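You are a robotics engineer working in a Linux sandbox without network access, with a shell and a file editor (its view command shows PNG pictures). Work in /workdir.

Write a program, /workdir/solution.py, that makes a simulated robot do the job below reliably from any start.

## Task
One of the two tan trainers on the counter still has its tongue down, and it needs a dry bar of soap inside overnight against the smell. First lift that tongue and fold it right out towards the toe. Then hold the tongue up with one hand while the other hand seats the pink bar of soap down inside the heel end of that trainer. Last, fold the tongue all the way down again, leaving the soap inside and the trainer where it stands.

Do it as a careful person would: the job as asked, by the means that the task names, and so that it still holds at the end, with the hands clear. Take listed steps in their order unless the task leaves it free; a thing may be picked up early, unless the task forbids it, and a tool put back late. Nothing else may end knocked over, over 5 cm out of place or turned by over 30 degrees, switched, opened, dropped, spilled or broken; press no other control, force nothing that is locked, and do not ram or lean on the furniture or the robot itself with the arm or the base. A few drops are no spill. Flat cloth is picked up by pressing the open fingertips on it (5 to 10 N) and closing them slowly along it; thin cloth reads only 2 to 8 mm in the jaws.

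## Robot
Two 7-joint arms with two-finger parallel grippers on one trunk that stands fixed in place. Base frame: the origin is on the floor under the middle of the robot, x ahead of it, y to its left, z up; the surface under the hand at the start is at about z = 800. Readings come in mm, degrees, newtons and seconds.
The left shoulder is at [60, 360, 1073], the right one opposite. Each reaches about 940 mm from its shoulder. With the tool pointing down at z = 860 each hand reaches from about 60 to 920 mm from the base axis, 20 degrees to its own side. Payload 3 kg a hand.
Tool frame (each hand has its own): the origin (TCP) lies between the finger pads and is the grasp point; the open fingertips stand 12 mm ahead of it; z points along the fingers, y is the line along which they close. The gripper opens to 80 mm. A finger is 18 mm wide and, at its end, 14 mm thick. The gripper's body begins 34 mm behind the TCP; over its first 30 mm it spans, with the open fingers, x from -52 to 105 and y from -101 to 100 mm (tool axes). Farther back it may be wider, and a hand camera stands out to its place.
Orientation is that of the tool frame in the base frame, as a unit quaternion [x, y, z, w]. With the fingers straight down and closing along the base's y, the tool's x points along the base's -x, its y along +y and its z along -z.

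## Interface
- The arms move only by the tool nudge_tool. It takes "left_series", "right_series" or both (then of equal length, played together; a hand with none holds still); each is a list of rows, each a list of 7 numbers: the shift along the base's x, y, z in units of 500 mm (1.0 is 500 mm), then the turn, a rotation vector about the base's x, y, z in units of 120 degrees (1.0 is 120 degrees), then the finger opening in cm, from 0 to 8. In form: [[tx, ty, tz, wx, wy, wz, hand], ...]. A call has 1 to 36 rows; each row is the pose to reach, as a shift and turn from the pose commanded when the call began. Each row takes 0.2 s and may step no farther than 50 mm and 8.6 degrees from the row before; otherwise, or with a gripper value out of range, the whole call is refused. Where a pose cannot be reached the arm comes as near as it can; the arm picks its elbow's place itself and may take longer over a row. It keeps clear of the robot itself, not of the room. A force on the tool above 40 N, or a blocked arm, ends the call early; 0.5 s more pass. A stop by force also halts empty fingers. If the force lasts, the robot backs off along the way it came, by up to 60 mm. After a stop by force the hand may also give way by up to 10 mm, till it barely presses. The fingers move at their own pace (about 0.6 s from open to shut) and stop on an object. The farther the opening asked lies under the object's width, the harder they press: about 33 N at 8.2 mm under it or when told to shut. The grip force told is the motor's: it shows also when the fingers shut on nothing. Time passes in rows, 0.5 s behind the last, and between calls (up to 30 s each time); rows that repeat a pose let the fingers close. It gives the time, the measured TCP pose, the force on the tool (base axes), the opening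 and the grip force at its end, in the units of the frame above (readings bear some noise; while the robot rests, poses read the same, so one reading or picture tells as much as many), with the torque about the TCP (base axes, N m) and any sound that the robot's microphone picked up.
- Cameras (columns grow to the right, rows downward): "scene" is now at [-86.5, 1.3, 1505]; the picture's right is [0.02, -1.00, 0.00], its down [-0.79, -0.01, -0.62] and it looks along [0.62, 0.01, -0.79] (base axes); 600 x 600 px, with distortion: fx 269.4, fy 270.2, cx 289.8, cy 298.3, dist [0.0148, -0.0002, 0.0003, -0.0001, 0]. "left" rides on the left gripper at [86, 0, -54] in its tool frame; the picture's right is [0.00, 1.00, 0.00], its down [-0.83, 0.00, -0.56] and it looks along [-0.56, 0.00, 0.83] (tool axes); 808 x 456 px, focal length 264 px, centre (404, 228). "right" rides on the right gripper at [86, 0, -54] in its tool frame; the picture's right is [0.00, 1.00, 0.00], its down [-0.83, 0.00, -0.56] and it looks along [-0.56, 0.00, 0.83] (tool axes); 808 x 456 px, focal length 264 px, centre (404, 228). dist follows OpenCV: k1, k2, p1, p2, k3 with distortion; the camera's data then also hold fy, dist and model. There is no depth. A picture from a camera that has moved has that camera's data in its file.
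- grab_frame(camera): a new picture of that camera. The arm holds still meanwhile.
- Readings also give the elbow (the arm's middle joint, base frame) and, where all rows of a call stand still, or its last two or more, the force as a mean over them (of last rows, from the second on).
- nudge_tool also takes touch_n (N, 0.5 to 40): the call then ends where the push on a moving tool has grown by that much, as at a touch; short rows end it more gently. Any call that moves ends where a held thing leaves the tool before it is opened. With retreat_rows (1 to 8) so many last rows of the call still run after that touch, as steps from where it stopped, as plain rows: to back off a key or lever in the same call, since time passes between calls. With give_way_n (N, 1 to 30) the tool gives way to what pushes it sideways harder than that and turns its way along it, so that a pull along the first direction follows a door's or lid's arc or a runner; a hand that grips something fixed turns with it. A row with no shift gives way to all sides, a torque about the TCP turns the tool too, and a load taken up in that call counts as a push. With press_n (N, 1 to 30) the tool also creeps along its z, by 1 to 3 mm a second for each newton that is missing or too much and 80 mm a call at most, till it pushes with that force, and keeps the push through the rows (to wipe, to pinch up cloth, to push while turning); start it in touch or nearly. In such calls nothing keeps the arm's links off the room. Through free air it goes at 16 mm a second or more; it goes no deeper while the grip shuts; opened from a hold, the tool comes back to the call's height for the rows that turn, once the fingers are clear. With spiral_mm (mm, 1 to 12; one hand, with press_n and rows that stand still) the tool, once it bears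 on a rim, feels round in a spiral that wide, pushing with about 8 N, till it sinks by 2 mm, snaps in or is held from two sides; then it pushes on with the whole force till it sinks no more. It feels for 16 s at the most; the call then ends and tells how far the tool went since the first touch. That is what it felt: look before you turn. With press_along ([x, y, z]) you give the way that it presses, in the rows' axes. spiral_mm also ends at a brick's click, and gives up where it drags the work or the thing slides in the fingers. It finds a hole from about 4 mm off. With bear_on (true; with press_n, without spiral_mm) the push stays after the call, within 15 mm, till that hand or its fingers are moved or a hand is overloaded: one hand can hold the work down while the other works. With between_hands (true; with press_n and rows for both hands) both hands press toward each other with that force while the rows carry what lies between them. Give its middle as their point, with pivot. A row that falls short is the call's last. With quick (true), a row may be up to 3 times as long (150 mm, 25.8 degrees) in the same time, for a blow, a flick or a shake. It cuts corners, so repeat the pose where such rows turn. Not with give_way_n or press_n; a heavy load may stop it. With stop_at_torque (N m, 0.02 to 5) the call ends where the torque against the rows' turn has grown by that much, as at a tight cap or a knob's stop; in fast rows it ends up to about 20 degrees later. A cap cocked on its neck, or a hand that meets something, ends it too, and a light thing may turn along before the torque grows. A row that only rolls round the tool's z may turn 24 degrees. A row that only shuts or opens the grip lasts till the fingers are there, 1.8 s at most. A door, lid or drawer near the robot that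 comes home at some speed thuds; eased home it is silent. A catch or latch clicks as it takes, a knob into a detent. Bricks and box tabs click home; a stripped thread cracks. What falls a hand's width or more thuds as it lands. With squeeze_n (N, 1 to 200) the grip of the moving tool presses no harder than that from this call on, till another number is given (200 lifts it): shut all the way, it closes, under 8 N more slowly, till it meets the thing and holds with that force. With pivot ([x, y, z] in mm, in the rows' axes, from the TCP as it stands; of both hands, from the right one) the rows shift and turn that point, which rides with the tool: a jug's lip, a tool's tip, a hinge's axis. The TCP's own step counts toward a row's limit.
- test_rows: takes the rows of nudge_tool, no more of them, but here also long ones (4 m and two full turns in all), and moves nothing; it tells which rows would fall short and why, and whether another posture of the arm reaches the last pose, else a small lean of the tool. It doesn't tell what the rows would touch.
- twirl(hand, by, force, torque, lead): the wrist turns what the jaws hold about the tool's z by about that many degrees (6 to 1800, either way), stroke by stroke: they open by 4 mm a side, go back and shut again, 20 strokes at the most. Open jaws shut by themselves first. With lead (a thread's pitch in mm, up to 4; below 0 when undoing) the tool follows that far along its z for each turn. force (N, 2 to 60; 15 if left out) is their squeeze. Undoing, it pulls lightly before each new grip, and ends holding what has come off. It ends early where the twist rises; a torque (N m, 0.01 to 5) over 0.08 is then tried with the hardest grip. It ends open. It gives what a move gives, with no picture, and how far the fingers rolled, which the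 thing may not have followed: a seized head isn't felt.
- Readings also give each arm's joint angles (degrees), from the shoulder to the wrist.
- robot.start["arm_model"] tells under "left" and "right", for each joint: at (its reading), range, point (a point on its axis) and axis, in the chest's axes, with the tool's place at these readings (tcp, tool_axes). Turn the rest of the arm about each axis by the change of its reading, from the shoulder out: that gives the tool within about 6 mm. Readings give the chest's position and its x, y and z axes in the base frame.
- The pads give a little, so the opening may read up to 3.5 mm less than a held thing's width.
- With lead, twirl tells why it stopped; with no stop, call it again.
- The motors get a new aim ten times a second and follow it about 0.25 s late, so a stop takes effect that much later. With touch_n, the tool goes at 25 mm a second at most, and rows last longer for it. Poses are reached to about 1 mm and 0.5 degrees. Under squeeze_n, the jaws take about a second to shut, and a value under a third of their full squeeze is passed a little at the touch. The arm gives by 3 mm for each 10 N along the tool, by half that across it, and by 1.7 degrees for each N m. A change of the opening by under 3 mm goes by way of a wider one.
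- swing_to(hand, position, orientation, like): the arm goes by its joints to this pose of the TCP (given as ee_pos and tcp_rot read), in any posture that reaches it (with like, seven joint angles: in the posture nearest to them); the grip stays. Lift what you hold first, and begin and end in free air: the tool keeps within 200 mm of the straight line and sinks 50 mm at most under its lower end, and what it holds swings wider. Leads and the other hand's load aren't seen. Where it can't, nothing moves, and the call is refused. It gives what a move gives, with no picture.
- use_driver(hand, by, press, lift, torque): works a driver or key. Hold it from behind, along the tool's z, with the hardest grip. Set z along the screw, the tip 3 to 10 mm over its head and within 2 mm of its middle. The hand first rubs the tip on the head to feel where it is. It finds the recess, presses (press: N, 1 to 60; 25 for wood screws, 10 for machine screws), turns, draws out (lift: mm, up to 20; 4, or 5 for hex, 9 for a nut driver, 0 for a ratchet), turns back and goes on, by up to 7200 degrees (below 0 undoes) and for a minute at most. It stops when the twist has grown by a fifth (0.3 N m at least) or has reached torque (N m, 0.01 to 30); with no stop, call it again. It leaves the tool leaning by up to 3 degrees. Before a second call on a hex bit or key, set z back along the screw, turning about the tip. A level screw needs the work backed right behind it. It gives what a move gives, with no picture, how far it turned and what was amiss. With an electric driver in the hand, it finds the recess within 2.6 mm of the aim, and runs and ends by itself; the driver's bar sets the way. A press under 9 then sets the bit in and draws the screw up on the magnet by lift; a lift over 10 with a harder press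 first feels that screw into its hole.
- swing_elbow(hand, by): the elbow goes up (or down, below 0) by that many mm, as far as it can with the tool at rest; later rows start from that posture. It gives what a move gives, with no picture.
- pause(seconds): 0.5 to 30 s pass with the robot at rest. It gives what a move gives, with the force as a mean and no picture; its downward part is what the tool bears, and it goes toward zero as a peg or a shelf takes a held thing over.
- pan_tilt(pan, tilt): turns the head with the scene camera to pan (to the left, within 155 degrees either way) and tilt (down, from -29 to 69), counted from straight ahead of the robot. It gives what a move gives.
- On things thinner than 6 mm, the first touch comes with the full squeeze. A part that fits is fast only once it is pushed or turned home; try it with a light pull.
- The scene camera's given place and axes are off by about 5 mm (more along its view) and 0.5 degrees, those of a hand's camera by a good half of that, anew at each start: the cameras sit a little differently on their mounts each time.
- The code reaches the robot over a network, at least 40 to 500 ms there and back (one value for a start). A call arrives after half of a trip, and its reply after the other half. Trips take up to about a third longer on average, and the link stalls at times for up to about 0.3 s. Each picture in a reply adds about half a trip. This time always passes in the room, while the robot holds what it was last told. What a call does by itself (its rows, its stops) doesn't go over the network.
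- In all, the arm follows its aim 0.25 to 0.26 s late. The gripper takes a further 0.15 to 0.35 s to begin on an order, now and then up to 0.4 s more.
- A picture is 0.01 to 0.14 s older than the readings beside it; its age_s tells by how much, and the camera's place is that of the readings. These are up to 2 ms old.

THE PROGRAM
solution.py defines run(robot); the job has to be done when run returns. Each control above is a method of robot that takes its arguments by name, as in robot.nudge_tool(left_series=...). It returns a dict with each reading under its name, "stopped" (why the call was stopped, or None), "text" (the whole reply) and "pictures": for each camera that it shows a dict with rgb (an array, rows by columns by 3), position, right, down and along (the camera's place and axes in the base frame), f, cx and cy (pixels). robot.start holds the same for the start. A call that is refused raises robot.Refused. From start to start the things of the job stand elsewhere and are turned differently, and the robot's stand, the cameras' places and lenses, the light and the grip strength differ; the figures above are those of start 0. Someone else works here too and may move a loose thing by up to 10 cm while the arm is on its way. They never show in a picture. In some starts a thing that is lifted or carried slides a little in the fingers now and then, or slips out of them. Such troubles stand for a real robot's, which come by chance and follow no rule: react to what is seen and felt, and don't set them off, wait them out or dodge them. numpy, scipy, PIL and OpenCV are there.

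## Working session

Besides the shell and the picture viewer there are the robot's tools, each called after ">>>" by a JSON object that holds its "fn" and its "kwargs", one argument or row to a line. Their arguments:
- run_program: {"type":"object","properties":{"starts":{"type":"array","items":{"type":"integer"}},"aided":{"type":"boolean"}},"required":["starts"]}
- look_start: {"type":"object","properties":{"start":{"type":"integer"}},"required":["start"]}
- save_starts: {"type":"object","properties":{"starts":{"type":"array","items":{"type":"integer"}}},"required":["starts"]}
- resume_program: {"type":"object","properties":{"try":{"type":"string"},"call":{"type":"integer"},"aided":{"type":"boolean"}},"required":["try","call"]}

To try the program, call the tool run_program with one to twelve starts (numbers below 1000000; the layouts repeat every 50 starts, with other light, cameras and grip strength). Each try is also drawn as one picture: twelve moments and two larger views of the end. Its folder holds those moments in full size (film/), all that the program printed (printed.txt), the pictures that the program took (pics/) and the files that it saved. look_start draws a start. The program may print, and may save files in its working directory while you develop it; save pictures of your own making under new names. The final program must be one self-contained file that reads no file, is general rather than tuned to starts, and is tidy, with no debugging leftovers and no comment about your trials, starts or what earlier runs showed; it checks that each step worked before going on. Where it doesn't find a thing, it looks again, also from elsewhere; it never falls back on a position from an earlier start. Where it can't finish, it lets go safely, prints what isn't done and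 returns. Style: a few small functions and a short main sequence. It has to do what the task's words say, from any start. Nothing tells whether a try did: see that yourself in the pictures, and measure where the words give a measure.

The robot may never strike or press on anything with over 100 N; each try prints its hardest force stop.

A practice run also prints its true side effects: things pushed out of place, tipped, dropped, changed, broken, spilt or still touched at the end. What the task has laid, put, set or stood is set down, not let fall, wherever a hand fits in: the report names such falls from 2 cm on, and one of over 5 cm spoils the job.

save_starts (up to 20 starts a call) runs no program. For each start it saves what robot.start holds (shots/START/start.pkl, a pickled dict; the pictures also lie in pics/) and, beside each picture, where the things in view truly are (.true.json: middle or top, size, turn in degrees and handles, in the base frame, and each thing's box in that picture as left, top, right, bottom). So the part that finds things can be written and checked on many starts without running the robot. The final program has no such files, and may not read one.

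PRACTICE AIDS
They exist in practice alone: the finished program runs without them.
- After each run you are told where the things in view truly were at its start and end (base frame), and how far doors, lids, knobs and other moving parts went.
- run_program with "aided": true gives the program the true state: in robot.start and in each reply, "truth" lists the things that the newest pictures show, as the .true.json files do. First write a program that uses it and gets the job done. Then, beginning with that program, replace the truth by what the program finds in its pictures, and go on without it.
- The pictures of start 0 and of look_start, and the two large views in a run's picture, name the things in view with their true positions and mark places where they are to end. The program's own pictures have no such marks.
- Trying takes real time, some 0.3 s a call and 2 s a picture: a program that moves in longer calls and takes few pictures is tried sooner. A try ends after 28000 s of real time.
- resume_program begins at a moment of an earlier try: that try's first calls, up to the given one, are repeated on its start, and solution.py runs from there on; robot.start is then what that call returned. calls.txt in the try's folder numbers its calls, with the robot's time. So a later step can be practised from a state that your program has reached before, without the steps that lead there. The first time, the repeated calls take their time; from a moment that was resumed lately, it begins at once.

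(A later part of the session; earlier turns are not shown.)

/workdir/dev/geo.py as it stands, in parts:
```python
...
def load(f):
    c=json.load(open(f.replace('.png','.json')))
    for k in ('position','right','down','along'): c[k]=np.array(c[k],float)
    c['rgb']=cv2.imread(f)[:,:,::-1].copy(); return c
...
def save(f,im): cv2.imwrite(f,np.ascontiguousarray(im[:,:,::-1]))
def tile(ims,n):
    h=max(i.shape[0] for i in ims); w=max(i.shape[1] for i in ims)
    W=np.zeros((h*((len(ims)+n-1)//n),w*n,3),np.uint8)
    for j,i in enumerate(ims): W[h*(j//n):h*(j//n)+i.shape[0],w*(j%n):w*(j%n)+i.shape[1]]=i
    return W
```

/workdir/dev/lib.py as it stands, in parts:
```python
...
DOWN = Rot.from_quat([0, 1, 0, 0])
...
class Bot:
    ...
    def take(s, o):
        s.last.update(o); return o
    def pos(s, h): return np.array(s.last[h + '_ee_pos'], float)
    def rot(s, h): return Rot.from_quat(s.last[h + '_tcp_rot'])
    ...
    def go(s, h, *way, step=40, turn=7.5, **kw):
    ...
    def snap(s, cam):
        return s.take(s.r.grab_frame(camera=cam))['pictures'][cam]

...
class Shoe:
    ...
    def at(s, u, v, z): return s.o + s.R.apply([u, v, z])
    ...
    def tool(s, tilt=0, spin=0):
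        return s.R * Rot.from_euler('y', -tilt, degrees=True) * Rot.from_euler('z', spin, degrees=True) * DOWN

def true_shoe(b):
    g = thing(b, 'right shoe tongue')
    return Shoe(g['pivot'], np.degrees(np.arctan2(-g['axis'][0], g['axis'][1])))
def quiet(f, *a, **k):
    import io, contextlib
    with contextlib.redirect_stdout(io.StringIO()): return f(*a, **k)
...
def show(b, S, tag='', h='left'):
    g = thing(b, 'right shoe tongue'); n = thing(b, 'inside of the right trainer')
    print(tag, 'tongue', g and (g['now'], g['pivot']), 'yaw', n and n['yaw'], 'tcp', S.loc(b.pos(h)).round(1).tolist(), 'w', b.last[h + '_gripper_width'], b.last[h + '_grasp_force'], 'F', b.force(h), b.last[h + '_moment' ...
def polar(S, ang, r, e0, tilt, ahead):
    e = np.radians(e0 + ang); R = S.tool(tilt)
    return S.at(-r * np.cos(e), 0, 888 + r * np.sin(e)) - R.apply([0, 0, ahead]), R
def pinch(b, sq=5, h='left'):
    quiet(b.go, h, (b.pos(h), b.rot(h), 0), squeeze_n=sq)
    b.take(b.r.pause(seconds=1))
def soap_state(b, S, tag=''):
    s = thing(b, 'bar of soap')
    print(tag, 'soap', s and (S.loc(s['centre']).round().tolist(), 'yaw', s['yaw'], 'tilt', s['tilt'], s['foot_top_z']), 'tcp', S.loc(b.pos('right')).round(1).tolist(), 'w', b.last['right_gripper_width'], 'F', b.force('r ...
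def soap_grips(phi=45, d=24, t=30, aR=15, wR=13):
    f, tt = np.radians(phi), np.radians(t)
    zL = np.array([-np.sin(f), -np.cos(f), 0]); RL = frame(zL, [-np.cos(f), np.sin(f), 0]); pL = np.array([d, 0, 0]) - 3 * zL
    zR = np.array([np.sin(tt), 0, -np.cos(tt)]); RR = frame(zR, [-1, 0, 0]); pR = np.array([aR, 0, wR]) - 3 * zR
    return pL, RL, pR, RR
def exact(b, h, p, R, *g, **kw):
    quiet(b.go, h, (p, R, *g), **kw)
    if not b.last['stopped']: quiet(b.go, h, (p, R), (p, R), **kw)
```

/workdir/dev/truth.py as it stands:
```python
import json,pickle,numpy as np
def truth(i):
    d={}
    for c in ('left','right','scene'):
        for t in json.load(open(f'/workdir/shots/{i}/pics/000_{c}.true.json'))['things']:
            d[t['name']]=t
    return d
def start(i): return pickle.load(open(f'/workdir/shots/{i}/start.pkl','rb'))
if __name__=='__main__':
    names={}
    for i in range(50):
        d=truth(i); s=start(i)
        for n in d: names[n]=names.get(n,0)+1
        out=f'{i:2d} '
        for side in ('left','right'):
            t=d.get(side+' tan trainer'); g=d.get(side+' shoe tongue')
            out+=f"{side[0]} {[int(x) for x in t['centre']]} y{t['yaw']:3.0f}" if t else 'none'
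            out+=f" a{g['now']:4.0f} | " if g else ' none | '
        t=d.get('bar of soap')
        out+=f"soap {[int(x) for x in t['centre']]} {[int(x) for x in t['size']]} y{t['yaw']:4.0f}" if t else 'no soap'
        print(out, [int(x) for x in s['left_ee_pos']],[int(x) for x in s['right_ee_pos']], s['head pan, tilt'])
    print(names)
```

>>> {"fn": "resume_program", "kwargs": {
  "try": "015_start16",
  "call": 26,
  "aided": true
}}

```text
start 16: the program ran to its end; ended at 71 s after 24 calls; force stops 0; side effects: soap bar tipped; shoe right tongue is still touched; soap bar is still touched; picture: runs/016_start16/film.png
truly, at the start (base frame, mm): right shoe tongue middle [702.0, 64.0, 904.0], turned to -0.0 degrees (shut 0.0, open 160.0); bar of soap middle [433.0, -129.0, 815.0], turned -6.0 degrees; inside of the right trainer top [695.0, 61.0, 836.0], turned 8.0 degrees; left tan trainer middle [711.0, 192.0, 861.0], turned 10.0 degrees; toothbrush middle [738.0, 338.0, 863.0], turned 51.0 degrees; tile cleaner bottle trigger middle [897.0, -306.0, 1025.0], turned to -0.0 degrees (shut 0.0, open 20.0); right tan trainer middle [694.0, 63.0, 861.0], turned 8.0 degrees; clear plastic box middle [747.0, 336.0, 830.0], turned -78.0 degrees; shoelace middle [633.0, -191.0, 802.0]; left shoe tongue middle [836.0, 214.0, 892.0], turned to 159.7 degrees (shut 0.0, open 160.0); shoelace middle [632.0, -336.0, 802.0]; clear lid middle [746.0, 341.0, 802.0], turned -78.0 degrees; dryer door middle [646.0, -606.0, 1022.0], turned to 0.0 degrees (shut 0.0, open 115.0); dial middle [770.0, -350.0, 848.0], turned to 0.0 degrees (shut 0.0, open 355.0)
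truly, at the end (base frame, mm): right shoe tongue middle [818.0, 80.0, 897.0], turned to 155.2 degrees (shut 0.0, open 160.0); bar of soap middle [592.0, 49.0, 938.0], turned 10.0 degrees; soft white brush middle [882.0, 72.0, 818.0], turned -122.0 degrees; shoe soap bottle middle [954.0, 126.0, 916.0], turned -140.0 degrees; left shoe tongue middle [836.0, 214.0, 892.0], turned to 159.7 degrees (shut 0.0, open 160.0); right tan trainer middle [693.0, 60.0, 861.0], turned 9.0 degrees; left tan trainer middle [711.0, 192.0, 861.0], turned 10.0 degrees; horsehair brush middle [964.0, 223.0, 819.0], turned -137.0 degrees; big water bottle middle [1042.0, 167.0, 961.0], turned -125.0 degrees; yellow-green cloth middle [882.0, -108.0, 806.0]; white brush tray middle [1018.0, -95.0, 823.0], turned 0.0 degrees; stiff black brush middle [1040.0, -75.0, 821.0], turned -87.0 degrees; clear plastic box middle [747.0, 336.0, 830.0], turned -78.0 degrees; toothbrush middle [738.0, 338.0, 863.0], turned 51.0 degrees; shoelace middle [633.0, -191.0, 802.0]; clear lid middle [746.0, 341.0, 802.0], turned -78.0 degrees
truly, parts that move: right shoe tongue turns from 0 (shut) to 160 (open) degrees: -0 at the start, -0 to 155.3 on the way, 155.2 at the end; tile cleaner bottle trigger turns from 0 (shut) to 20 (open) degrees: -0 at the start, -0 to -0 on the way, -0 at the end; left shoe tongue turns from 0 (shut) to 160 (open) degrees: 159.7 at the start, 159.7 to 159.7 on the way, 159.7 at the end; dryer door turns from 0 (shut) to 115 (open) degrees: 0 at the start, 0 to 0 on the way, 0 at the end; dial turns from 0 (shut) to 355 (open) degrees: 0 at the start, 0 to 0 on the way, 0 at the end
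right to [ 400 -200 1080] at [ 397.2 -200.7 1079.5] rot err 0.4 F [-0.5 -0.6  0.5] w 28.1 stop None pics []
left to [672.9  60.8 960. ] at [674.8  60.  962. ] rot err 0.4 F [-0.4 -0.1  0.2] w 80.2 stop None pics []
 tongue (0.0, [760.0, 73.0, 888.0]) yaw 8.0 tcp [-86.1, 0.1, 914.9] w 67.3 4.9 F [-0.1 -1.1 -0.5] [0.06, 0.03, 0.03] None
30 tongue (29.5, [760.0, 73.0, 888.0]) yaw 8.0 tcp [-64.5, 0.3, 954.8] w 67.3 4.3 F [-0.8 -1.9  1.8] [0.1, 0.0, -0.03] None
60 tongue (59.7, [761.0, 73.0, 887.0]) yaw 9.0 tcp [-22.7, -0.2, 978.8] w 67.3 4.8 F [-0.8 -2.6  3. ] [0.09, 0.02, -0.01] None
80 tongue (79.2, [761.0, 73.0, 888.0]) yaw 9.0 tcp [7.9, 0.5, 981.6] w 67.3 4.5 F [ 0.2 -2.5  4.2] [-0.02, 0.04, 0.02] None
100 tongue (99.7, [761.0, 73.0, 888.0]) yaw 9.0 tcp [38.6, 0.9, 973.3] w 67.3 4.5 F [2.7 2.1 3.9] [-0.06, -0.03, -0.06] None
120 tongue (120.3, [761.0, 73.0, 887.0]) yaw 9.0 tcp [64.5, 1.7, 954.0] w 67.0 4.2 F [4.4 1.4 4.4] [0.13, 0.03, 0.02] None
140 tongue (141.0, [759.0, 70.0, 888.0]) yaw 9.0 tcp [80.6, -1.5, 926.9] w 67.6 4.5 F [2.9 1.3 2. ] [0.0, -0.01, 0.0] None
155 tongue (155.3, [759.0, 71.0, 888.0]) yaw 9.0 tcp [86.6, -0.6, 905.4] w 67.6 3.9 F [ 1.2  0.3 -0.1] [0.04, -0.01, 0.07] None
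right to [631.8  55.  990.6] at [ 578.5   47.3 1002.3] rot err 0.3 F [ 0.3 -0.5 -1.1] w 28.1 stop None pics []
 soap ([-197.0, 0.0, 985.0], 'yaw', 8.0, 'tilt', 90, [956.0, 1014.0]) tcp [-182.7, -0.1, 1001.3] w 28.1 F [0.2, 0.6, -0.9] 
930 soap ([-196.0, 0.0, 984.0], 'yaw', 8.0, 'tilt', 90, [954.0, 1013.0]) tcp [-181.7, -0.1, 1000.3] w 28.1 F [0.3, -0.2, -0.6] 
900 soap ([-192.0, -0.0, 978.0], 'yaw', 8.0, 'tilt', 90, [948.0, 1007.0]) tcp [-177.9, 0.1, 994.4] w 28.1 F [-0.3, -0.4, -0.8] 
885 soap ([-170.0, -0.0, 938.0], 'yaw', 10.0, 'tilt', 87, [897.0, 980.0]) tcp [-155.8, 0.5, 950.2] w 27.8 F [1.1, -0.4, 0.9] stopped in row 8 (ri
 tongue (155.2, [759.0, 71.0, 888.0]) yaw 9.0 tcp [86.4, -1.0, 905.7] w 67.0 3.8 F [ 1.  -0.2 -1.2] [-0.01, -0.03, 0.05] None
```

View /workdir/runs/016_start16/film.png

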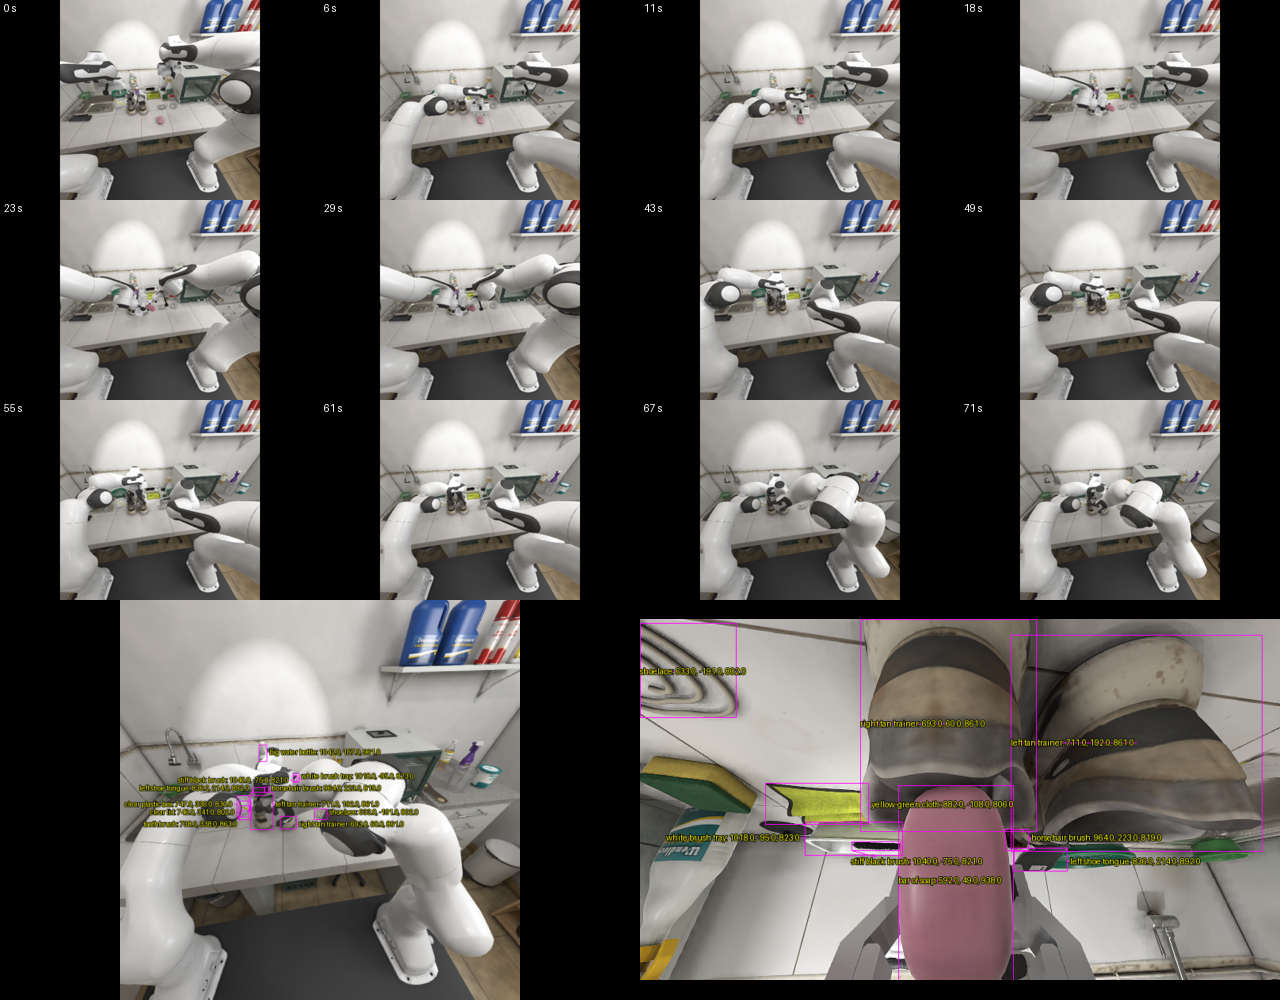

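```bash
cd /workdir; cat runs/016_start16/calls.txt | tail -26; ls runs/016_start16/pics runs/016_start16/film; cat runs/014_start31/printed.txt
```

```text
25 37.0 s nudge_tool
26 37.1 s grab_frame
27 39.5 s nudge_tool
28 43.3 s nudge_tool
29 43.5 s grab_frame
30 46.1 s nudge_tool
31 47.1 s nudge_tool
32 49.0 s nudge_tool
33 50.6 s pause
34 52.0 s nudge_tool
35 53.5 s nudge_tool
36 54.9 s nudge_tool
37 56.4 s nudge_tool
38 57.8 s nudge_tool
39 59.3 s nudge_tool
40 60.7 s nudge_tool
41 63.5 s nudge_tool
42 64.4 s nudge_tool
43 65.2 s nudge_tool
44 65.4 s grab_frame
45 65.6 s grab_frame
46 66.5 s nudge_tool
47 67.7 s nudge_tool
48 70.7 s nudge_tool
49 70.8 s grab_frame
50 71.1 s grab_frame
runs/016_start16/film:
00_0s.png
01_6s.png
02_11s.png
03_18s.png
04_23s.png
05_29s.png
06_43s.png
07_49s.png
08_55s.png
09_61s.png
10_67s.png
11_71s.png

runs/016_start16/pics:
033_right.json
033_right.png
037_left.json
037_left.png
055_right.json
055_right.png
056_left.json
056_left.png
061_right.json
061_right.png
062_left.json
062_left.png
left to [846.3  35.2 906.2] at [847.   35.4 906.6] rot err 0.2 F [-0.9  0.3  0.7] w 80.0 stop None pics []
tau 30 [25.4, 57.4, -2.2, 62.2, -23.4, 36.9, 48.6] [339.7, 230.5, 1172.9]
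 t 20 19 right hand would fall short: row 14, 15, 16, 17, 18, 19 (row 14: the arm would meet the other arm; short by 26.0 mm and 0.0 degrees; no clear posture reaches the last pose from here; it does with the tool turned by [23.0, -18.0, 7.0] degrees about the base axes)
 t 30 19 right hand would fall short: row 14, 15, 16, 17, 18, 19 (row 14: the arm would meet the other arm; short by 9.0 mm and 0.0 degrees; no clear posture reaches the last pose from here; it does with the tool turned by [21.0, -18.0, 11.0] degrees about the base axes)
 t 40 19 right hand would fall short: row 15, 16, 17, 18, 19 (row 15: the arm would meet the other arm; short by 19.0 mm and 0.0 degrees; no clear posture reaches the last pose from here; it does with the tool turned by [10.0, -9.0, 7.0] degrees about the base axes)
 t 50 19 right hand would fall short: row 15, 16, 17, 18, 19 (row 15: the arm would meet the other arm; short by 9.0 mm and 0.0 degrees; no clear posture reaches the last pose from here; it does with the tool turned by [10.0, 1.0, 11.0] degrees about the base axes)
left to [846.6  35.3 906.4] at [845.3  35.9 906.6] rot err 0.2 F [ 0.   0.  -0.9] w 80.0 stop None pics []
tau 22 [23.2, 61.1, 1.8, 52.7, -17.2, 48.7, 41.1] [349.5, 234.0, 1155.2]
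 t 20 19 right hand would fall short: row 14, 15, 16, 17, 18, 19 (row 14: the arm would meet the other arm; short by 7.0 mm and 0.0 degrees; no clear posture reaches the last pose from here; it does with the tool turned by [11.0, -9.0, 4.0] degrees about the base axes)
 t 30 19 right hand would fall short: row 15, 16, 17, 18, 19 (row 15: the arm would meet the other arm; short by 12.0 mm and 0.0 degrees; another posture of the arm reaches the last pose)
 t 40 19 every row is in reach
 t 50 19 every row is in reach
left to [847.   35.3 906.5] at [845.3  36.  906.7] rot err 0.5 F [-0.1 -0.4 -0.2] w 80.0 stop None pics []
tau 15 [22.8, 72.4, 3.7, 29.9, -12.2, 65.5, 35.2] [358.4, 229.3, 1089.2]
 t 20 19 right hand would fall short: row 14, 15, 16, 17, 18, 19 (row 14: the arm would meet the other arm; short by 12.0 mm and 0.0 degrees; no clear posture reaches the last pose from here; it does with the tool turned by [14.0, 2.0, 5.0] degrees about the base axes)
 t 30 19 every row is in reach
 t 40 19 every row is in reach
 t 50 19 every row is in reach
```

```bash
cd /workdir; cat >> dev/lib.py <<'E'
def lean(S, tilt, roll):
    """roll > 0: the top of the hand leans to the right"""
    return S.R * Rot.from_euler('x', roll, degrees=True) * Rot.from_euler('y', -tilt, degrees=True) * DOWN
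E
cat > dev/e13.py <<'E'
def run(robot):
    b = Bot(robot); b.grip['right'] = 0
    S = true_shoe(b)
    quiet(b.go, 'right', (S.at(-300, -200, 1030), S.tool(30)))
    first = True
    for roll, tau in ((0, 20), (0, 15), (0, 10), (0, 5), (-10, 15), (-10, 10), (-10, 5), (-10, 0), (-10, -5)):
        R = lean(S, tau, roll); p = polar(S, 157, 90, 15, 0, 0)[0] - R.apply([0, 0, 3])
        if first: quiet(b.go, 'left', (p + [-60, 0, 100], R)); first = False
        if 'every row' not in robot.test_rows(left_series=b.rows('left', [(p, R)]))['text']:
            print('left', roll, tau, 'out of reach'); continue
        quiet(b.go, 'left', (p, R))
        out = ''
        for rr in (0, 10, 20):
            out += ' | roll %d:' % rr
            for t in (10, 20, 30, 40):
                Rr = lean(S, t, rr); u = -142 + 15 * np.tan(np.radians(t))
                rows = b.rows('right', [(S.at(u - 20, -120, 985), Rr), (S.at(u, 0, 985), Rr), (S.at(u, 0, 885), Rr)], step=30)
                out += ' %d%s' % (t, '+' if 'every row' in robot.test_rows(right_series=rows)['text'] else '-')
        print('left', roll, tau, 'j4', b.last['left_joint angles'][3], out)
E
cat dev/lib.py dev/e13.py > solution.py; python3 - <<'E'
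import sys; sys.path.insert(0,'/workdir/dev')
from truth import *
d={}
for i in range(50): d.setdefault(tuple(truth(i)['right shoe tongue']['pivot'][:2]),[]).append(i)
for k in sorted(d): print(k,d[k])
E
```

```text
(600.0, 28.0) [49]
(660.0, 23.0) [38, 41]
(660.0, 73.0) [1, 2, 21, 22, 27, 37, 40, 45, 48]
(660.0, 123.0) [4, 33, 35, 47]
(710.0, 23.0) [5, 36, 42]
(710.0, 73.0) [0, 3, 8, 9, 11, 13, 15, 17, 18, 23, 25, 29, 39, 44]
(710.0, 123.0) [19, 24, 28, 30]
(760.0, 23.0) [31]
(760.0, 73.0) [6, 7, 14, 16, 20, 26, 32, 34, 43, 46]
(760.0, 123.0) [10, 12]
```

>>> {"fn": "run_program", "kwargs": {
  "starts": [16,31],
  "aided": true
}}

```text
start 16: the program ran to its end; ended at 24 s after 89 calls; force stops 0; side effects: none; picture: runs/017_start16/film.png
truly, at the start (base frame, mm): right shoe tongue middle [702.0, 64.0, 904.0], turned to -0.0 degrees (shut 0.0, open 160.0); bar of soap middle [433.0, -129.0, 815.0], turned -6.0 degrees; inside of the right trainer top [695.0, 61.0, 836.0], turned 8.0 degrees; left tan trainer middle [711.0, 192.0, 861.0], turned 10.0 degrees; toothbrush middle [738.0, 338.0, 863.0], turned 51.0 degrees; tile cleaner bottle trigger middle [897.0, -306.0, 1025.0], turned to -0.0 degrees (shut 0.0, open 20.0); right tan trainer middle [694.0, 63.0, 861.0], turned 8.0 degrees; clear plastic box middle [747.0, 336.0, 830.0], turned -78.0 degrees; shoelace middle [633.0, -191.0, 802.0]; left shoe tongue middle [836.0, 214.0, 892.0], turned to 159.7 degrees (shut 0.0, open 160.0); shoelace middle [632.0, -336.0, 802.0]; clear lid middle [746.0, 341.0, 802.0], turned -78.0 degrees; dryer door middle [646.0, -606.0, 1022.0], turned to 0.0 degrees (shut 0.0, open 115.0); dial middle [770.0, -350.0, 848.0], turned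 to 0.0 degrees (shut 0.0, open 355.0)
truly, at the end (base frame, mm): right shoe tongue middle [702.0, 64.0, 904.0], turned to -0.0 degrees (shut 0.0, open 160.0); bar of soap middle [433.0, -129.0, 815.0], turned -6.0 degrees; inside of the right trainer top [695.0, 61.0, 836.0], turned 8.0 degrees; soft white brush middle [882.0, 72.0, 818.0], turned -122.0 degrees; shoe soap bottle middle [954.0, 126.0, 916.0], turned -140.0 degrees; left shoe tongue middle [836.0, 214.0, 892.0], turned to 159.7 degrees (shut 0.0, open 160.0); bottle cap middle [954.0, 126.0, 1028.0], turned -140.0 degrees; right tan trainer middle [694.0, 63.0, 861.0], turned 8.0 degrees; left tan trainer middle [711.0, 192.0, 861.0], turned 10.0 degrees; horsehair brush middle [964.0, 223.0, 819.0], turned -137.0 degrees; big water bottle middle [1042.0, 167.0, 961.0], turned -125.0 degrees; yellow-green cloth middle [882.0, -108.0, 806.0]; stiff black brush middle [1040.0, -75.0, 821.0], turned -87.0 degrees; white brush tray middle [1018.0, -95.0, 823.0], turned 0.0 degrees; shoelace middle [633.0, -191.0, 802.0]; clear plastic box middle [747.0, 336.0, 830.0], turned -78.0 degrees
truly, parts that move: right shoe tongue turns from 0 (shut) to 160 (open) degrees: -0 at the start, -0 to -0 on the way, -0 at the end; tile cleaner bottle trigger turns from 0 (shut) to 20 (open) degrees: -0 at the start, -0 to -0 on the way, -0 at the end; left shoe tongue turns from 0 (shut) to 160 (open) degrees: 159.7 at the start, 159.7 to 159.7 on the way, 159.7 at the end; dryer door turns from 0 (shut) to 115 (open) degrees: 0 at the start, 0 to 0 on the way, 0 at the end; dial turns from 0 (shut) to 355 (open) degrees: 0 at the start, 0 to 0 on the way, 0 at the end
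left 0 20 j4 60.3  | roll 0: 10- 20- 30- 40- | roll 10: 10- 20- 30- 40- | roll 20: 10- 20- 30- 40-
left 0 15 j4 52.8  | roll 0: 10- 20- 30- 40- | roll 10: 10- 20- 30- 40- | roll 20: 10- 20- 30- 40-
left 0 10 j4 36.2  | roll 0: 10- 20- 30- 40- | roll 10: 10- 20- 30- 40- | roll 20: 10- 20- 30- 40-
left 0 5 out of reach
left -10 15 j4 61.6  | roll 0: 10- 20- 30- 40- | roll 10: 10- 20- 30- 40- | roll 20: 10- 20- 30- 40-
left -10 10 j4 53.6  | roll 0: 10- 20- 30- 40+ | roll 10: 10- 20- 30+ 40+ | roll 20: 10- 20- 30- 40+
left -10 5 j4 36.5  | roll 0: 10- 20- 30+ 40+ | roll 10: 10- 20- 30+ 40+ | roll 20: 10- 20- 30+ 40+
left -10 0 out of reach
left -10 -5 out of reach

start 31: the program ran to its end; ended at 35 s after 63 calls; force stops 0; side effects: none; picture: runs/017_start31/film.png
truly, at the start (base frame, mm): right shoe tongue middle [702.0, 14.0, 904.0], turned to -0.0 degrees (shut 0.0, open 160.0); bar of soap middle [458.0, -180.0, 815.0], turned -100.0 degrees; inside of the right trainer top [695.0, 11.0, 836.0], turned 8.0 degrees; toothbrush middle [738.0, 288.0, 863.0], turned 51.0 degrees; clear plastic box middle [747.0, 286.0, 830.0], turned -78.0 degrees; spray head middle [869.0, 583.0, 1105.0], turned to 0.0 degrees (shut -25.0, open 30.0); left shoe tongue middle [836.0, 164.0, 892.0], turned to 159.7 degrees (shut 0.0, open 160.0); left tan trainer middle [711.0, 142.0, 861.0], turned 10.0 degrees; clear lid middle [746.0, 291.0, 802.0], turned -78.0 degrees; shoelace middle [633.0, -241.0, 802.0]; bottle cap middle [954.0, 76.0, 1028.0], turned -140.0 degrees
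truly, at the end (base frame, mm): right shoe tongue middle [702.0, 14.0, 904.0], turned to -0.0 degrees (shut 0.0, open 160.0); bar of soap middle [458.0, -180.0, 815.0], turned -100.0 degrees; inside of the right trainer top [695.0, 11.0, 836.0], turned 8.0 degrees; soft white brush middle [882.0, 22.0, 818.0], turned -122.0 degrees; shoe soap bottle middle [954.0, 76.0, 916.0], turned -140.0 degrees; left shoe tongue middle [836.0, 164.0, 892.0], turned to 159.7 degrees (shut 0.0, open 160.0); bottle cap middle [954.0, 76.0, 1028.0], turned -140.0 degrees; right tan trainer middle [694.0, 13.0, 861.0], turned 8.0 degrees; left tan trainer middle [711.0, 142.0, 861.0], turned 10.0 degrees; horsehair brush middle [964.0, 173.0, 819.0], turned -137.0 degrees; big water bottle middle [1042.0, 117.0, 961.0], turned -125.0 degrees; yellow-green cloth middle [882.0, -158.0, 806.0]; toothbrush middle [994.0, -145.0, 810.0], turned 91.0 degrees; white brush tray middle [1018.0, -145.0, 823.0], turned 0.0 degrees; stiff black brush middle [1040.0, -125.0, 821.0], turned -87.0 degrees; shoelace middle [633.0, -241.0, 802.0]
truly, parts that move: right shoe tongue turns from 0 (shut) to 160 (open) degrees: -0 at the start, -0 to -0 on the way, -0 at the end; spray head turns from -25 (shut) to 30 (open) degrees: 0 at the start, 0 to 0 on the way, 0 at the end; left shoe tongue turns from 0 (shut) to 160 (open) degrees: 159.7 at the start, 159.7 to 159.7 on the way, 159.7 at the end; dial turns from 0 (shut) to 355 (open) degrees: 0 at the start, 0 to 0 on the way, 0 at the end; tile cleaner bottle trigger turns from 0 (shut) to 20 (open) degrees: -0 at the start, -0 to -0 on the way, -0 at the end
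left 0 20 j4 47.1  | roll 0: 10- 20- 30- 40- | roll 10: 10- 20- 30- 40- | roll 20: 10- 20- 30- 40-
left 0 15 j4 30.3  | roll 0: 10- 20- 30- 40- | roll 10: 10- 20- 30- 40- | roll 20: 10- 20- 30- 40-
left 0 10 out of reach
left 0 5 out of reach
left -10 15 j4 49.6  | roll 0: 10- 20- 30- 40- | roll 10: 10- 20- 30- 40- | roll 20: 10- 20- 30- 40-
left -10 10 j4 36.7  | roll 0: 10- 20- 30- 40+ | roll 10: 10- 20- 30- 40+ | roll 20: 10- 20- 30- 40-
left -10 5 out of reach
left -10 0 out of reach
left -10 -5 out of reach
```

```bash
cd /workdir; cat > dev/e14.py <<'E'
import re
def run(robot):
    b = Bot(robot); b.grip['right'] = 0
    S = true_shoe(b)
    quiet(b.go, 'right', (S.at(-300, -200, 1030), S.tool(20)))
    first = True
    for ang, roll in ((157, 0), (157, -10), (148, 0), (148, -10), (148, -15), (135, 0), (135, -10), (135, -20), (110, 0), (110, -10)):
        ok = None
        for tau in range(24, -20, -2):
            R = lean(S, tau, roll); p = polar(S, ang, 90, 15, 0, 0)[0] - R.apply([0, 0, 3])
            if first: quiet(b.go, 'left', (p + [-60, 0, 100], R)); first = False
            q = p + 207 * R.apply([0, 0, -1]) - [60, 360, 1073]
            zt = R.apply([0, 0, 1]); d = np.hypot(np.linalg.norm(q - zt * (q @ zt)) - 88, q @ zt)
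            if d < 714: ok = (p, R, tau, d)
        p, R, tau, d = ok
        quiet(b.go, 'left', (p, R))
        out = ''
        for rr in (0, 10, 20):
            out += ' | r%d:' % rr
            for t in (10, 20, 30):
                Rr = lean(S, t, rr); u = -142 + 15 * np.tan(np.radians(t))
                pre = b.rows('right', [(S.at(u - 50, -120, 880), Rr), (S.at(u, 0, 880), Rr)], step=45)
                rows = b.rows('right', [(S.at(u - 50, -120, 880), Rr), (S.at(u, 0, 880), Rr)] + [(S.at(u, 0, z), Rr) for z in range(890, 1011, 10)], step=45)
                m = re.search(r'row (\d+)', robot.test_rows(right_series=rows)['text'])
                out += ' %4s' % ('all' if not m else '-' if int(m[1]) <= len(pre) else 880 + 10 * (int(m[1]) - len(pre) - 1))
        print(ang, roll, tau, 'err %.0f' % np.linalg.norm(b.pos('left') - p), 'j4 %.0f' % b.last['left_joint angles'][3], out)
E
cat dev/lib.py dev/e14.py > solution.py
```

```text
(no output)
```

>>> {"fn": "run_program", "kwargs": {
  "starts": [31,10],
  "aided": true
}}

```text
start 31: the program ran to its end; ended at 59 s after 102 calls; force stops 0; side effects: none; picture: runs/018_start31/film.png
truly, at the start (base frame, mm): right shoe tongue middle [702.0, 14.0, 904.0], turned to -0.0 degrees (shut 0.0, open 160.0); bar of soap middle [458.0, -180.0, 815.0], turned -100.0 degrees; inside of the right trainer top [695.0, 11.0, 836.0], turned 8.0 degrees; toothbrush middle [738.0, 288.0, 863.0], turned 51.0 degrees; clear plastic box middle [747.0, 286.0, 830.0], turned -78.0 degrees; spray head middle [869.0, 583.0, 1105.0], turned to 0.0 degrees (shut -25.0, open 30.0); left shoe tongue middle [836.0, 164.0, 892.0], turned to 159.7 degrees (shut 0.0, open 160.0); left tan trainer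 middle [711.0, 142.0, 861.0], turned 10.0 degrees; clear lid middle [746.0, 291.0, 802.0], turned -78.0 degrees; shoelace middle [633.0, -241.0, 802.0]; bottle cap middle [954.0, 76.0, 1028.0], turned -140.0 degrees
truly, at the end (base frame, mm): right shoe tongue middle [702.0, 14.0, 904.0], turned to -0.0 degrees (shut 0.0, open 160.0); bar of soap middle [458.0, -180.0, 815.0], turned -100.0 degrees; inside of the right trainer top [695.0, 11.0, 836.0], turned 8.0 degrees; left shoe tongue middle [836.0, 164.0, 892.0], turned to 159.7 degrees (shut 0.0, open 160.0); bottle cap middle [954.0, 76.0, 1028.0], turned -140.0 degrees; shoe soap bottle middle [954.0, 76.0, 916.0], turned -140.0 degrees; soft white brush middle [882.0, 22.0, 818.0], turned -122.0 degrees; right tan trainer middle [694.0, 13.0, 861.0], turned 8.0 degrees; left tan trainer middle [711.0, 142.0, 861.0], turned 10.0 degrees; big water bottle middle [1042.0, 117.0, 961.0], turned -125.0 degrees; horsehair brush middle [964.0, 173.0, 819.0], turned -137.0 degrees; yellow-green cloth middle [882.0, -158.0, 806.0]; shoelace middle [633.0, -241.0, 802.0]; toothbrush middle [738.0, 288.0, 863.0], turned 51.0 degrees; toothbrush middle [994.0, -145.0, 810.0], turned 91.0 degrees; clear plastic box middle [747.0, 286.0, 830.0], turned -78.0 degrees
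truly, parts that move: right shoe tongue turns from 0 (shut) to 160 (open) degrees: -0 at the start, -0 to -0 on the way, -0 at the end; spray head turns from -25 (shut) to 30 (open) degrees: 0 at the start, 0 to 0 on the way, 0 at the end; left shoe tongue turns from 0 (shut) to 160 (open) degrees: 159.7 at the start, 159.7 to 159.7 on the way, 159.7 at the end; dial turns from 0 (shut) to 355 (open) degrees: 0 at the start, 0 to 0 on the way, 0 at the end; tile cleaner bottle trigger turns from 0 (shut) to 20 (open) degrees: -0 at the start, -0 to -0 on the way, -0 at the end
157 0 18 err 1 j4 43  | r0:    -    -  910 | r10:    -  890  920 | r20:  880  920  930
157 -10 12 err 1 j4 43  | r0:    -  940  960 | r10:  930  950  970 | r20:  930  950  960
148 0 18 err 2 j4 46  | r0:    -    -  920 | r10:    -  890  930 | r20:  890  930  940
148 -10 12 err 1 j4 46  | r0:    -  940  970 | r10:  930  960  980 | r20:  940  960  970
148 -15 8 err 1 j4 41  | r0:  940  990  all | r10:  970  980 1000 | r20:  960  980 1000
135 0 16 err 1 j4 46  | r0:    -    -  930 | r10:    -  910  960 | r20:  900  950  960
135 -10 10 err 1 j4 46  | r0:    -  960  990 | r10:  950  980 1000 | r20:  960  980  990
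135 -20 4 err 1 j4 44  | r0:  all  all  all | r10: 1000  all  all | r20:  all  all  all
110 0 8 err 1 j4 43  | r0:    -  900  970 | r10:  880  950 1000 | r20:  940  990  all
110 -10 2 err 1 j4 41  | r0:  900 1000  all | r10: 1000  all  all | r20:  all  all  all

start 10: the program ran to its end; ended at 33 s after 102 calls; force stops 0; side effects: none; picture: runs/018_start10/film.png
truly, at the start (base frame, mm): right shoe tongue middle [702.0, 114.0, 904.0], turned to -0.0 degrees (shut 0.0, open 160.0); bar of soap middle [496.0, -124.0, 815.0], turned -127.0 degrees; inside of the right trainer top [695.0, 111.0, 836.0], turned 8.0 degrees; tile cleaner bottle trigger middle [897.0, -256.0, 1025.0], turned to -0.0 degrees (shut 0.0, open 20.0); shoelace middle [633.0, -141.0, 802.0]; left tan trainer middle [711.0, 242.0, 861.0], turned 10.0 degrees; shoelace middle [632.0, -286.0, 802.0]
truly, at the end (base frame, mm): right shoe tongue middle [702.0, 114.0, 904.0], turned to -0.0 degrees (shut 0.0, open 160.0); bar of soap middle [496.0, -124.0, 815.0], turned -127.0 degrees; inside of the right trainer top [695.0, 111.0, 836.0], turned 8.0 degrees; left shoe tongue middle [836.0, 264.0, 892.0], turned to 159.7 degrees (shut 0.0, open 160.0); soft white brush middle [882.0, 122.0, 818.0], turned -122.0 degrees; shoe soap bottle middle [954.0, 176.0, 916.0], turned -140.0 degrees; bottle cap middle [954.0, 176.0, 1028.0], turned -140.0 degrees; right tan trainer middle [694.0, 113.0, 861.0], turned 8.0 degrees; left tan trainer middle [711.0, 242.0, 861.0], turned 10.0 degrees; big water bottle middle [1042.0, 217.0, 961.0], turned -125.0 degrees; horsehair brush middle [964.0, 273.0, 819.0], turned -137.0 degrees; yellow-green cloth middle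 [882.0, -58.0, 806.0]; shoelace middle [633.0, -141.0, 802.0]; toothbrush middle [738.0, 388.0, 863.0], turned 51.0 degrees; clear plastic box middle [747.0, 386.0, 830.0], turned -78.0 degrees; white brush tray middle [1018.0, -45.0, 823.0], turned 0.0 degrees
truly, parts that move: right shoe tongue turns from 0 (shut) to 160 (open) degrees: -0 at the start, -0 to -0 on the way, -0 at the end; tile cleaner bottle trigger turns from 0 (shut) to 20 (open) degrees: -0 at the start, -0 to -0 on the way, -0 at the end; dial turns from 0 (shut) to 355 (open) degrees: 0 at the start, 0 to 0 on the way, 0 at the end; left shoe tongue turns from 0 (shut) to 160 (open) degrees: 159.7 at the start, 159.7 to 159.7 on the way, 159.7 at the end
157 0 6 err 4 j4 40  | r0:    -    -  930 | r10:  880  930  970 | r20:  940  960  970
157 -10 2 err 1 j4 44  | r0:  890  980  all | r10:  970  990 1000 | r20:  970  980 1000
148 0 6 err 1 j4 44  | r0:    -  880  950 | r10:  890  950  980 | r20:  950  970  990
148 -10 2 err 1 j4 47  | r0:  890  980  all | r10:  990 1000  all | r20:  980  990  all
148 -15 0 err 1 j4 45  | r0:  990  all  all | r10: 1000  all  all | r20: 1000  all  all
135 0 4 err 2 j4 43  | r0:    -  900  970 | r10:  910  970 1000 | r20:  970  990 1000
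135 -10 0 err 1 j4 46  | r0:  900 1000  all | r10: 1000  all  all | r20: 1000  all  all
135 -20 -4 err 1 j4 46  | r0:  all  all  all | r10:  all  all  all | r20:  all  all  all
110 0 -2 err 1 j4 43  | r0:  880  920 1000 | r10:  930  990  all | r20: 1000  all  all
110 -10 -6 err 0 j4 45  | r0:  930  all  all | r10:  all  all  all | r20:  all  all  all
```

```bash
cd /workdir
cat >> dev/lib.py <<'E'
def stretch(p, R, sh=(60, 360, 1073)):
    z = R.apply([0, 0, 1]); q = p - 207 * z - sh
    return np.hypot(np.linalg.norm(q - z * (q @ z)) - 88, q @ z)
def hold_pose(S, ang, roll, deep=3, lim=712):
    for tau in range(-6, 40, 1):
        R = lean(S, tau, roll); p = polar(S, ang, 90, 15, 0, 0)[0] - R.apply([0, 0, 3 - deep])
        if stretch(p, R) < lim: return p, R
E
cat > dev/e15.py <<'E'
T, RR, UC = 22, 10, -148
def run(robot):
    b = Bot(robot); b.grip['right'] = 0; b.grip['left'] = 0
    S = true_shoe(b)
    pL, RL, pR, _ = soap_grips()
    quiet(b.go, 'left', (b.pos('left'), b.rot('left'), 80)); b.take(robot.pause(seconds=.5))
    p, R = hold_pose(S, 154, -15)
    exact(b, 'left', p, R, touch_n=4); show(b, S, 'rolled'); pinch(b, 5); show(b, S, 'pinched'); b.snap('left')
    R = lean(S, T, RR); B = R * soap_grips()[3].inv()
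    at = lambda u, v, z: S.at(u, v, z) + B.apply(pR)
    b.go('right', (at(UC - 30, -150, 950), R), (at(UC, -60, 950), R))
    exact(b, 'right', at(UC, 0, 945), R, touch_n=4); b.snap('right'); soap_state(b, S)
    for z in (920, 900, 885, 878, 873, 869, 865, 861):
        quiet(b.go, 'right', (at(UC, 3, z), R), touch_n=4, step=8); soap_state(b, S, z)
        if b.last['stopped']: break
    print(b.last['right_moment'])
    b.snap('right'); b.snap('left'); show(b, S)
E
cat dev/lib.py dev/e15.py > solution.py
```

```text
(no output)
```

>>> {"fn": "resume_program", "kwargs": {
  "try": "016_start16",
  "call": 40,
  "aided": true
}}

```text
start 16: the program ran to its end; ended at 83 s after 18 calls; force stops 0; side effects: soap bar tipped; shoe right tongue is still touched; soap bar is still touched; shoe right is still touched; picture: runs/019_start16/film.png
truly, at the start (base frame, mm): right shoe tongue middle [702.0, 64.0, 904.0], turned to -0.0 degrees (shut 0.0, open 160.0); bar of soap middle [433.0, -129.0, 815.0], turned -6.0 degrees; inside of the right trainer top [695.0, 61.0, 836.0], turned 8.0 degrees; left tan trainer middle [711.0, 192.0, 861.0], turned 10.0 degrees; toothbrush middle [738.0, 338.0, 863.0], turned 51.0 degrees; tile cleaner bottle trigger middle [897.0, -306.0, 1025.0], turned to -0.0 degrees (shut 0.0, open 20.0); right tan trainer middle [694.0, 63.0, 861.0], turned 8.0 degrees; clear plastic box middle [747.0, 336.0, 830.0], turned -78.0 degrees; shoelace middle [633.0, -191.0, 802.0]; left shoe tongue middle [836.0, 214.0, 892.0], turned to 159.7 degrees (shut 0.0, open 160.0); shoelace middle [632.0, -336.0, 802.0]; clear lid middle [746.0, 341.0, 802.0], turned -78.0 degrees; dryer door middle [646.0, -606.0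, 1022.0], turned to 0.0 degrees (shut 0.0, open 115.0); dial middle [770.0, -350.0, 848.0], turned to 0.0 degrees (shut 0.0, open 355.0)
truly, at the end (base frame, mm): right shoe tongue middle [818.0, 80.0, 897.0], turned to 155.7 degrees (shut 0.0, open 160.0); bar of soap middle [612.0, 54.0, 877.0], turned 11.0 degrees; right tan trainer middle [692.0, 62.0, 861.0], turned 8.0 degrees; shoe soap bottle middle [954.0, 126.0, 916.0], turned -140.0 degrees; left shoe tongue middle [836.0, 214.0, 892.0], turned to 159.7 degrees (shut 0.0, open 160.0); left tan trainer middle [711.0, 192.0, 861.0], turned 10.0 degrees; horsehair brush middle [964.0, 223.0, 819.0], turned -137.0 degrees; big water bottle middle [1042.0, 167.0, 961.0], turned -125.0 degrees; yellow-green cloth middle [882.0, -108.0, 806.0]; shoelace middle [633.0, -191.0, 802.0]; white brush tray middle [1018.0, -95.0, 823.0], turned 0.0 degrees; stiff black brush middle [1040.0, -75.0, 821.0], turned -87.0 degrees; clear plastic box middle [747.0, 336.0, 830.0], turned -78.0 degrees; toothbrush middle [738.0, 338.0, 863.0], turned 51.0 degrees; clear lid middle [746.0, 341.0, 802.0], turned -78.0 degrees; bottle cap middle [1042.0, 167.0, 1118.0], turned -125.0 degrees
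truly, parts that move: right shoe tongue turns from 0 (shut) to 160 (open) degrees: -0 at the start, -0 to 155.7 on the way, 155.7 at the end; tile cleaner bottle trigger turns from 0 (shut) to 20 (open) degrees: -0 at the start, -0 to -0 on the way, -0 at the end; left shoe tongue turns from 0 (shut) to 160 (open) degrees: 159.7 at the start, 159.7 to 159.7 on the way, 159.7 at the end; dryer door turns from 0 (shut) to 115 (open) degrees: 0 at the start, 0 to 0 on the way, 0 at the end; dial turns from 0 (shut) to 355 (open) degrees: 0 at the start, 0 to 0 on the way, 0 at the end
rolled tongue (155.2, [759.0, 72.0, 888.0]) yaw 8.0 tcp [88.9, 0.6, 905.8] w 79.8 0.1 F [-0.9 -0.2  0.3] [0.0, 0.03, 0.0] None
pinched tongue (155.3, [759.0, 72.0, 888.0]) yaw 8.0 tcp [88.8, 0.4, 905.8] w 65.1 5.1 F [ 0.6  0.7 -0.2] [-0.03, 0.01, -0.02] None
right to [636.6  -8.3 963.4] at [639.   -7.8 963.2] rot err 0.3 F [ 0.2 -0.7 -0.5] w 28.3 stop None pics []
 soap ([-148.0, 1.0, 945.0], 'yaw', 10.0, 'tilt', 80, [909.0, 981.0]) tcp [-131.9, -1.9, 958.5] w 28.3 F [-0.6, -0.3, -1.3] 
920 soap ([-148.0, 2.0, 920.0], 'yaw', 9.0, 'tilt', 80, [885.0, 956.0]) tcp [-132.2, -0.3, 934.8] w 28.3 F [0.1, 0.2, -1.0] 
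900 soap ([-150.0, 3.0, 900.0], 'yaw', 11.0, 'tilt', 79, [861.0, 938.0]) tcp [-133.4, 0.8, 912.7] w 28.0 F [0.7, -1.4, -1.2] 
885 soap ([-149.0, 4.0, 887.0], 'yaw', 11.0, 'tilt', 79, [848.0, 926.0]) tcp [-132.1, 1.7, 899.5] w 28.0 F [0.2, 0.0, -0.6] 
878 soap ([-148.0, 4.0, 877.0], 'yaw', 11.0, 'tilt', 79, [839.0, 916.0]) tcp [-131.8, 1.3, 890.2] w 28.0 F [-1.6, 0.2, -0.6] 
873 soap ([-148.0, 3.0, 878.0], 'yaw', 11.0, 'tilt', 79, [839.0, 916.0]) tcp [-131.9, 1.0, 890.4] w 28.0 F [1.2, 1.2, -0.6] stopped in row 1 (ri
[0.01, -0.01, 0.04]
 tongue (155.7, [758.0, 72.0, 888.0]) yaw 8.0 tcp [88.2, 0.5, 905.0] w 65.1 5.0 F [-0.5  1.1 -0.7] [-0.04, 0.02, -0.05] None
```

```bash
cd /workdir; ls runs/019_start16/pics; tail -20 runs/019_start16/calls.txt; python3 - <<'E'
import sys,glob; sys.path.insert(0,'dev')
from geo import *
fs=sorted(glob.glob('runs/019_start16/pics/*.png'))[-4:]
save('dev/m.png',tile([load(f)['rgb'] for f in fs],2)); print(fs)
E
```

```text
061_left.json
061_left.png
066_right.json
066_right.png
073_right.json
073_right.png
074_left.json
074_left.png
39 59.3 s nudge_tool
40 60.7 s nudge_tool
41 61.9 s nudge_tool
42 63.1 s pause
43 64.5 s nudge_tool
44 65.5 s nudge_tool
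45 67.6 s nudge_tool
46 69.2 s pause
47 69.3 s grab_frame
48 72.1 s nudge_tool
49 75.1 s nudge_tool
50 76.2 s nudge_tool
51 76.3 s grab_frame
52 78.0 s nudge_tool
53 79.5 s nudge_tool
54 80.7 s nudge_tool
55 81.8 s nudge_tool
56 82.8 s nudge_tool
57 83.0 s grab_frame
58 83.2 s grab_frame
['runs/019_start16/pics/061_left.png', 'runs/019_start16/pics/066_right.png', 'runs/019_start16/pics/073_right.png', 'runs/019_start16/pics/074_left.png']
```

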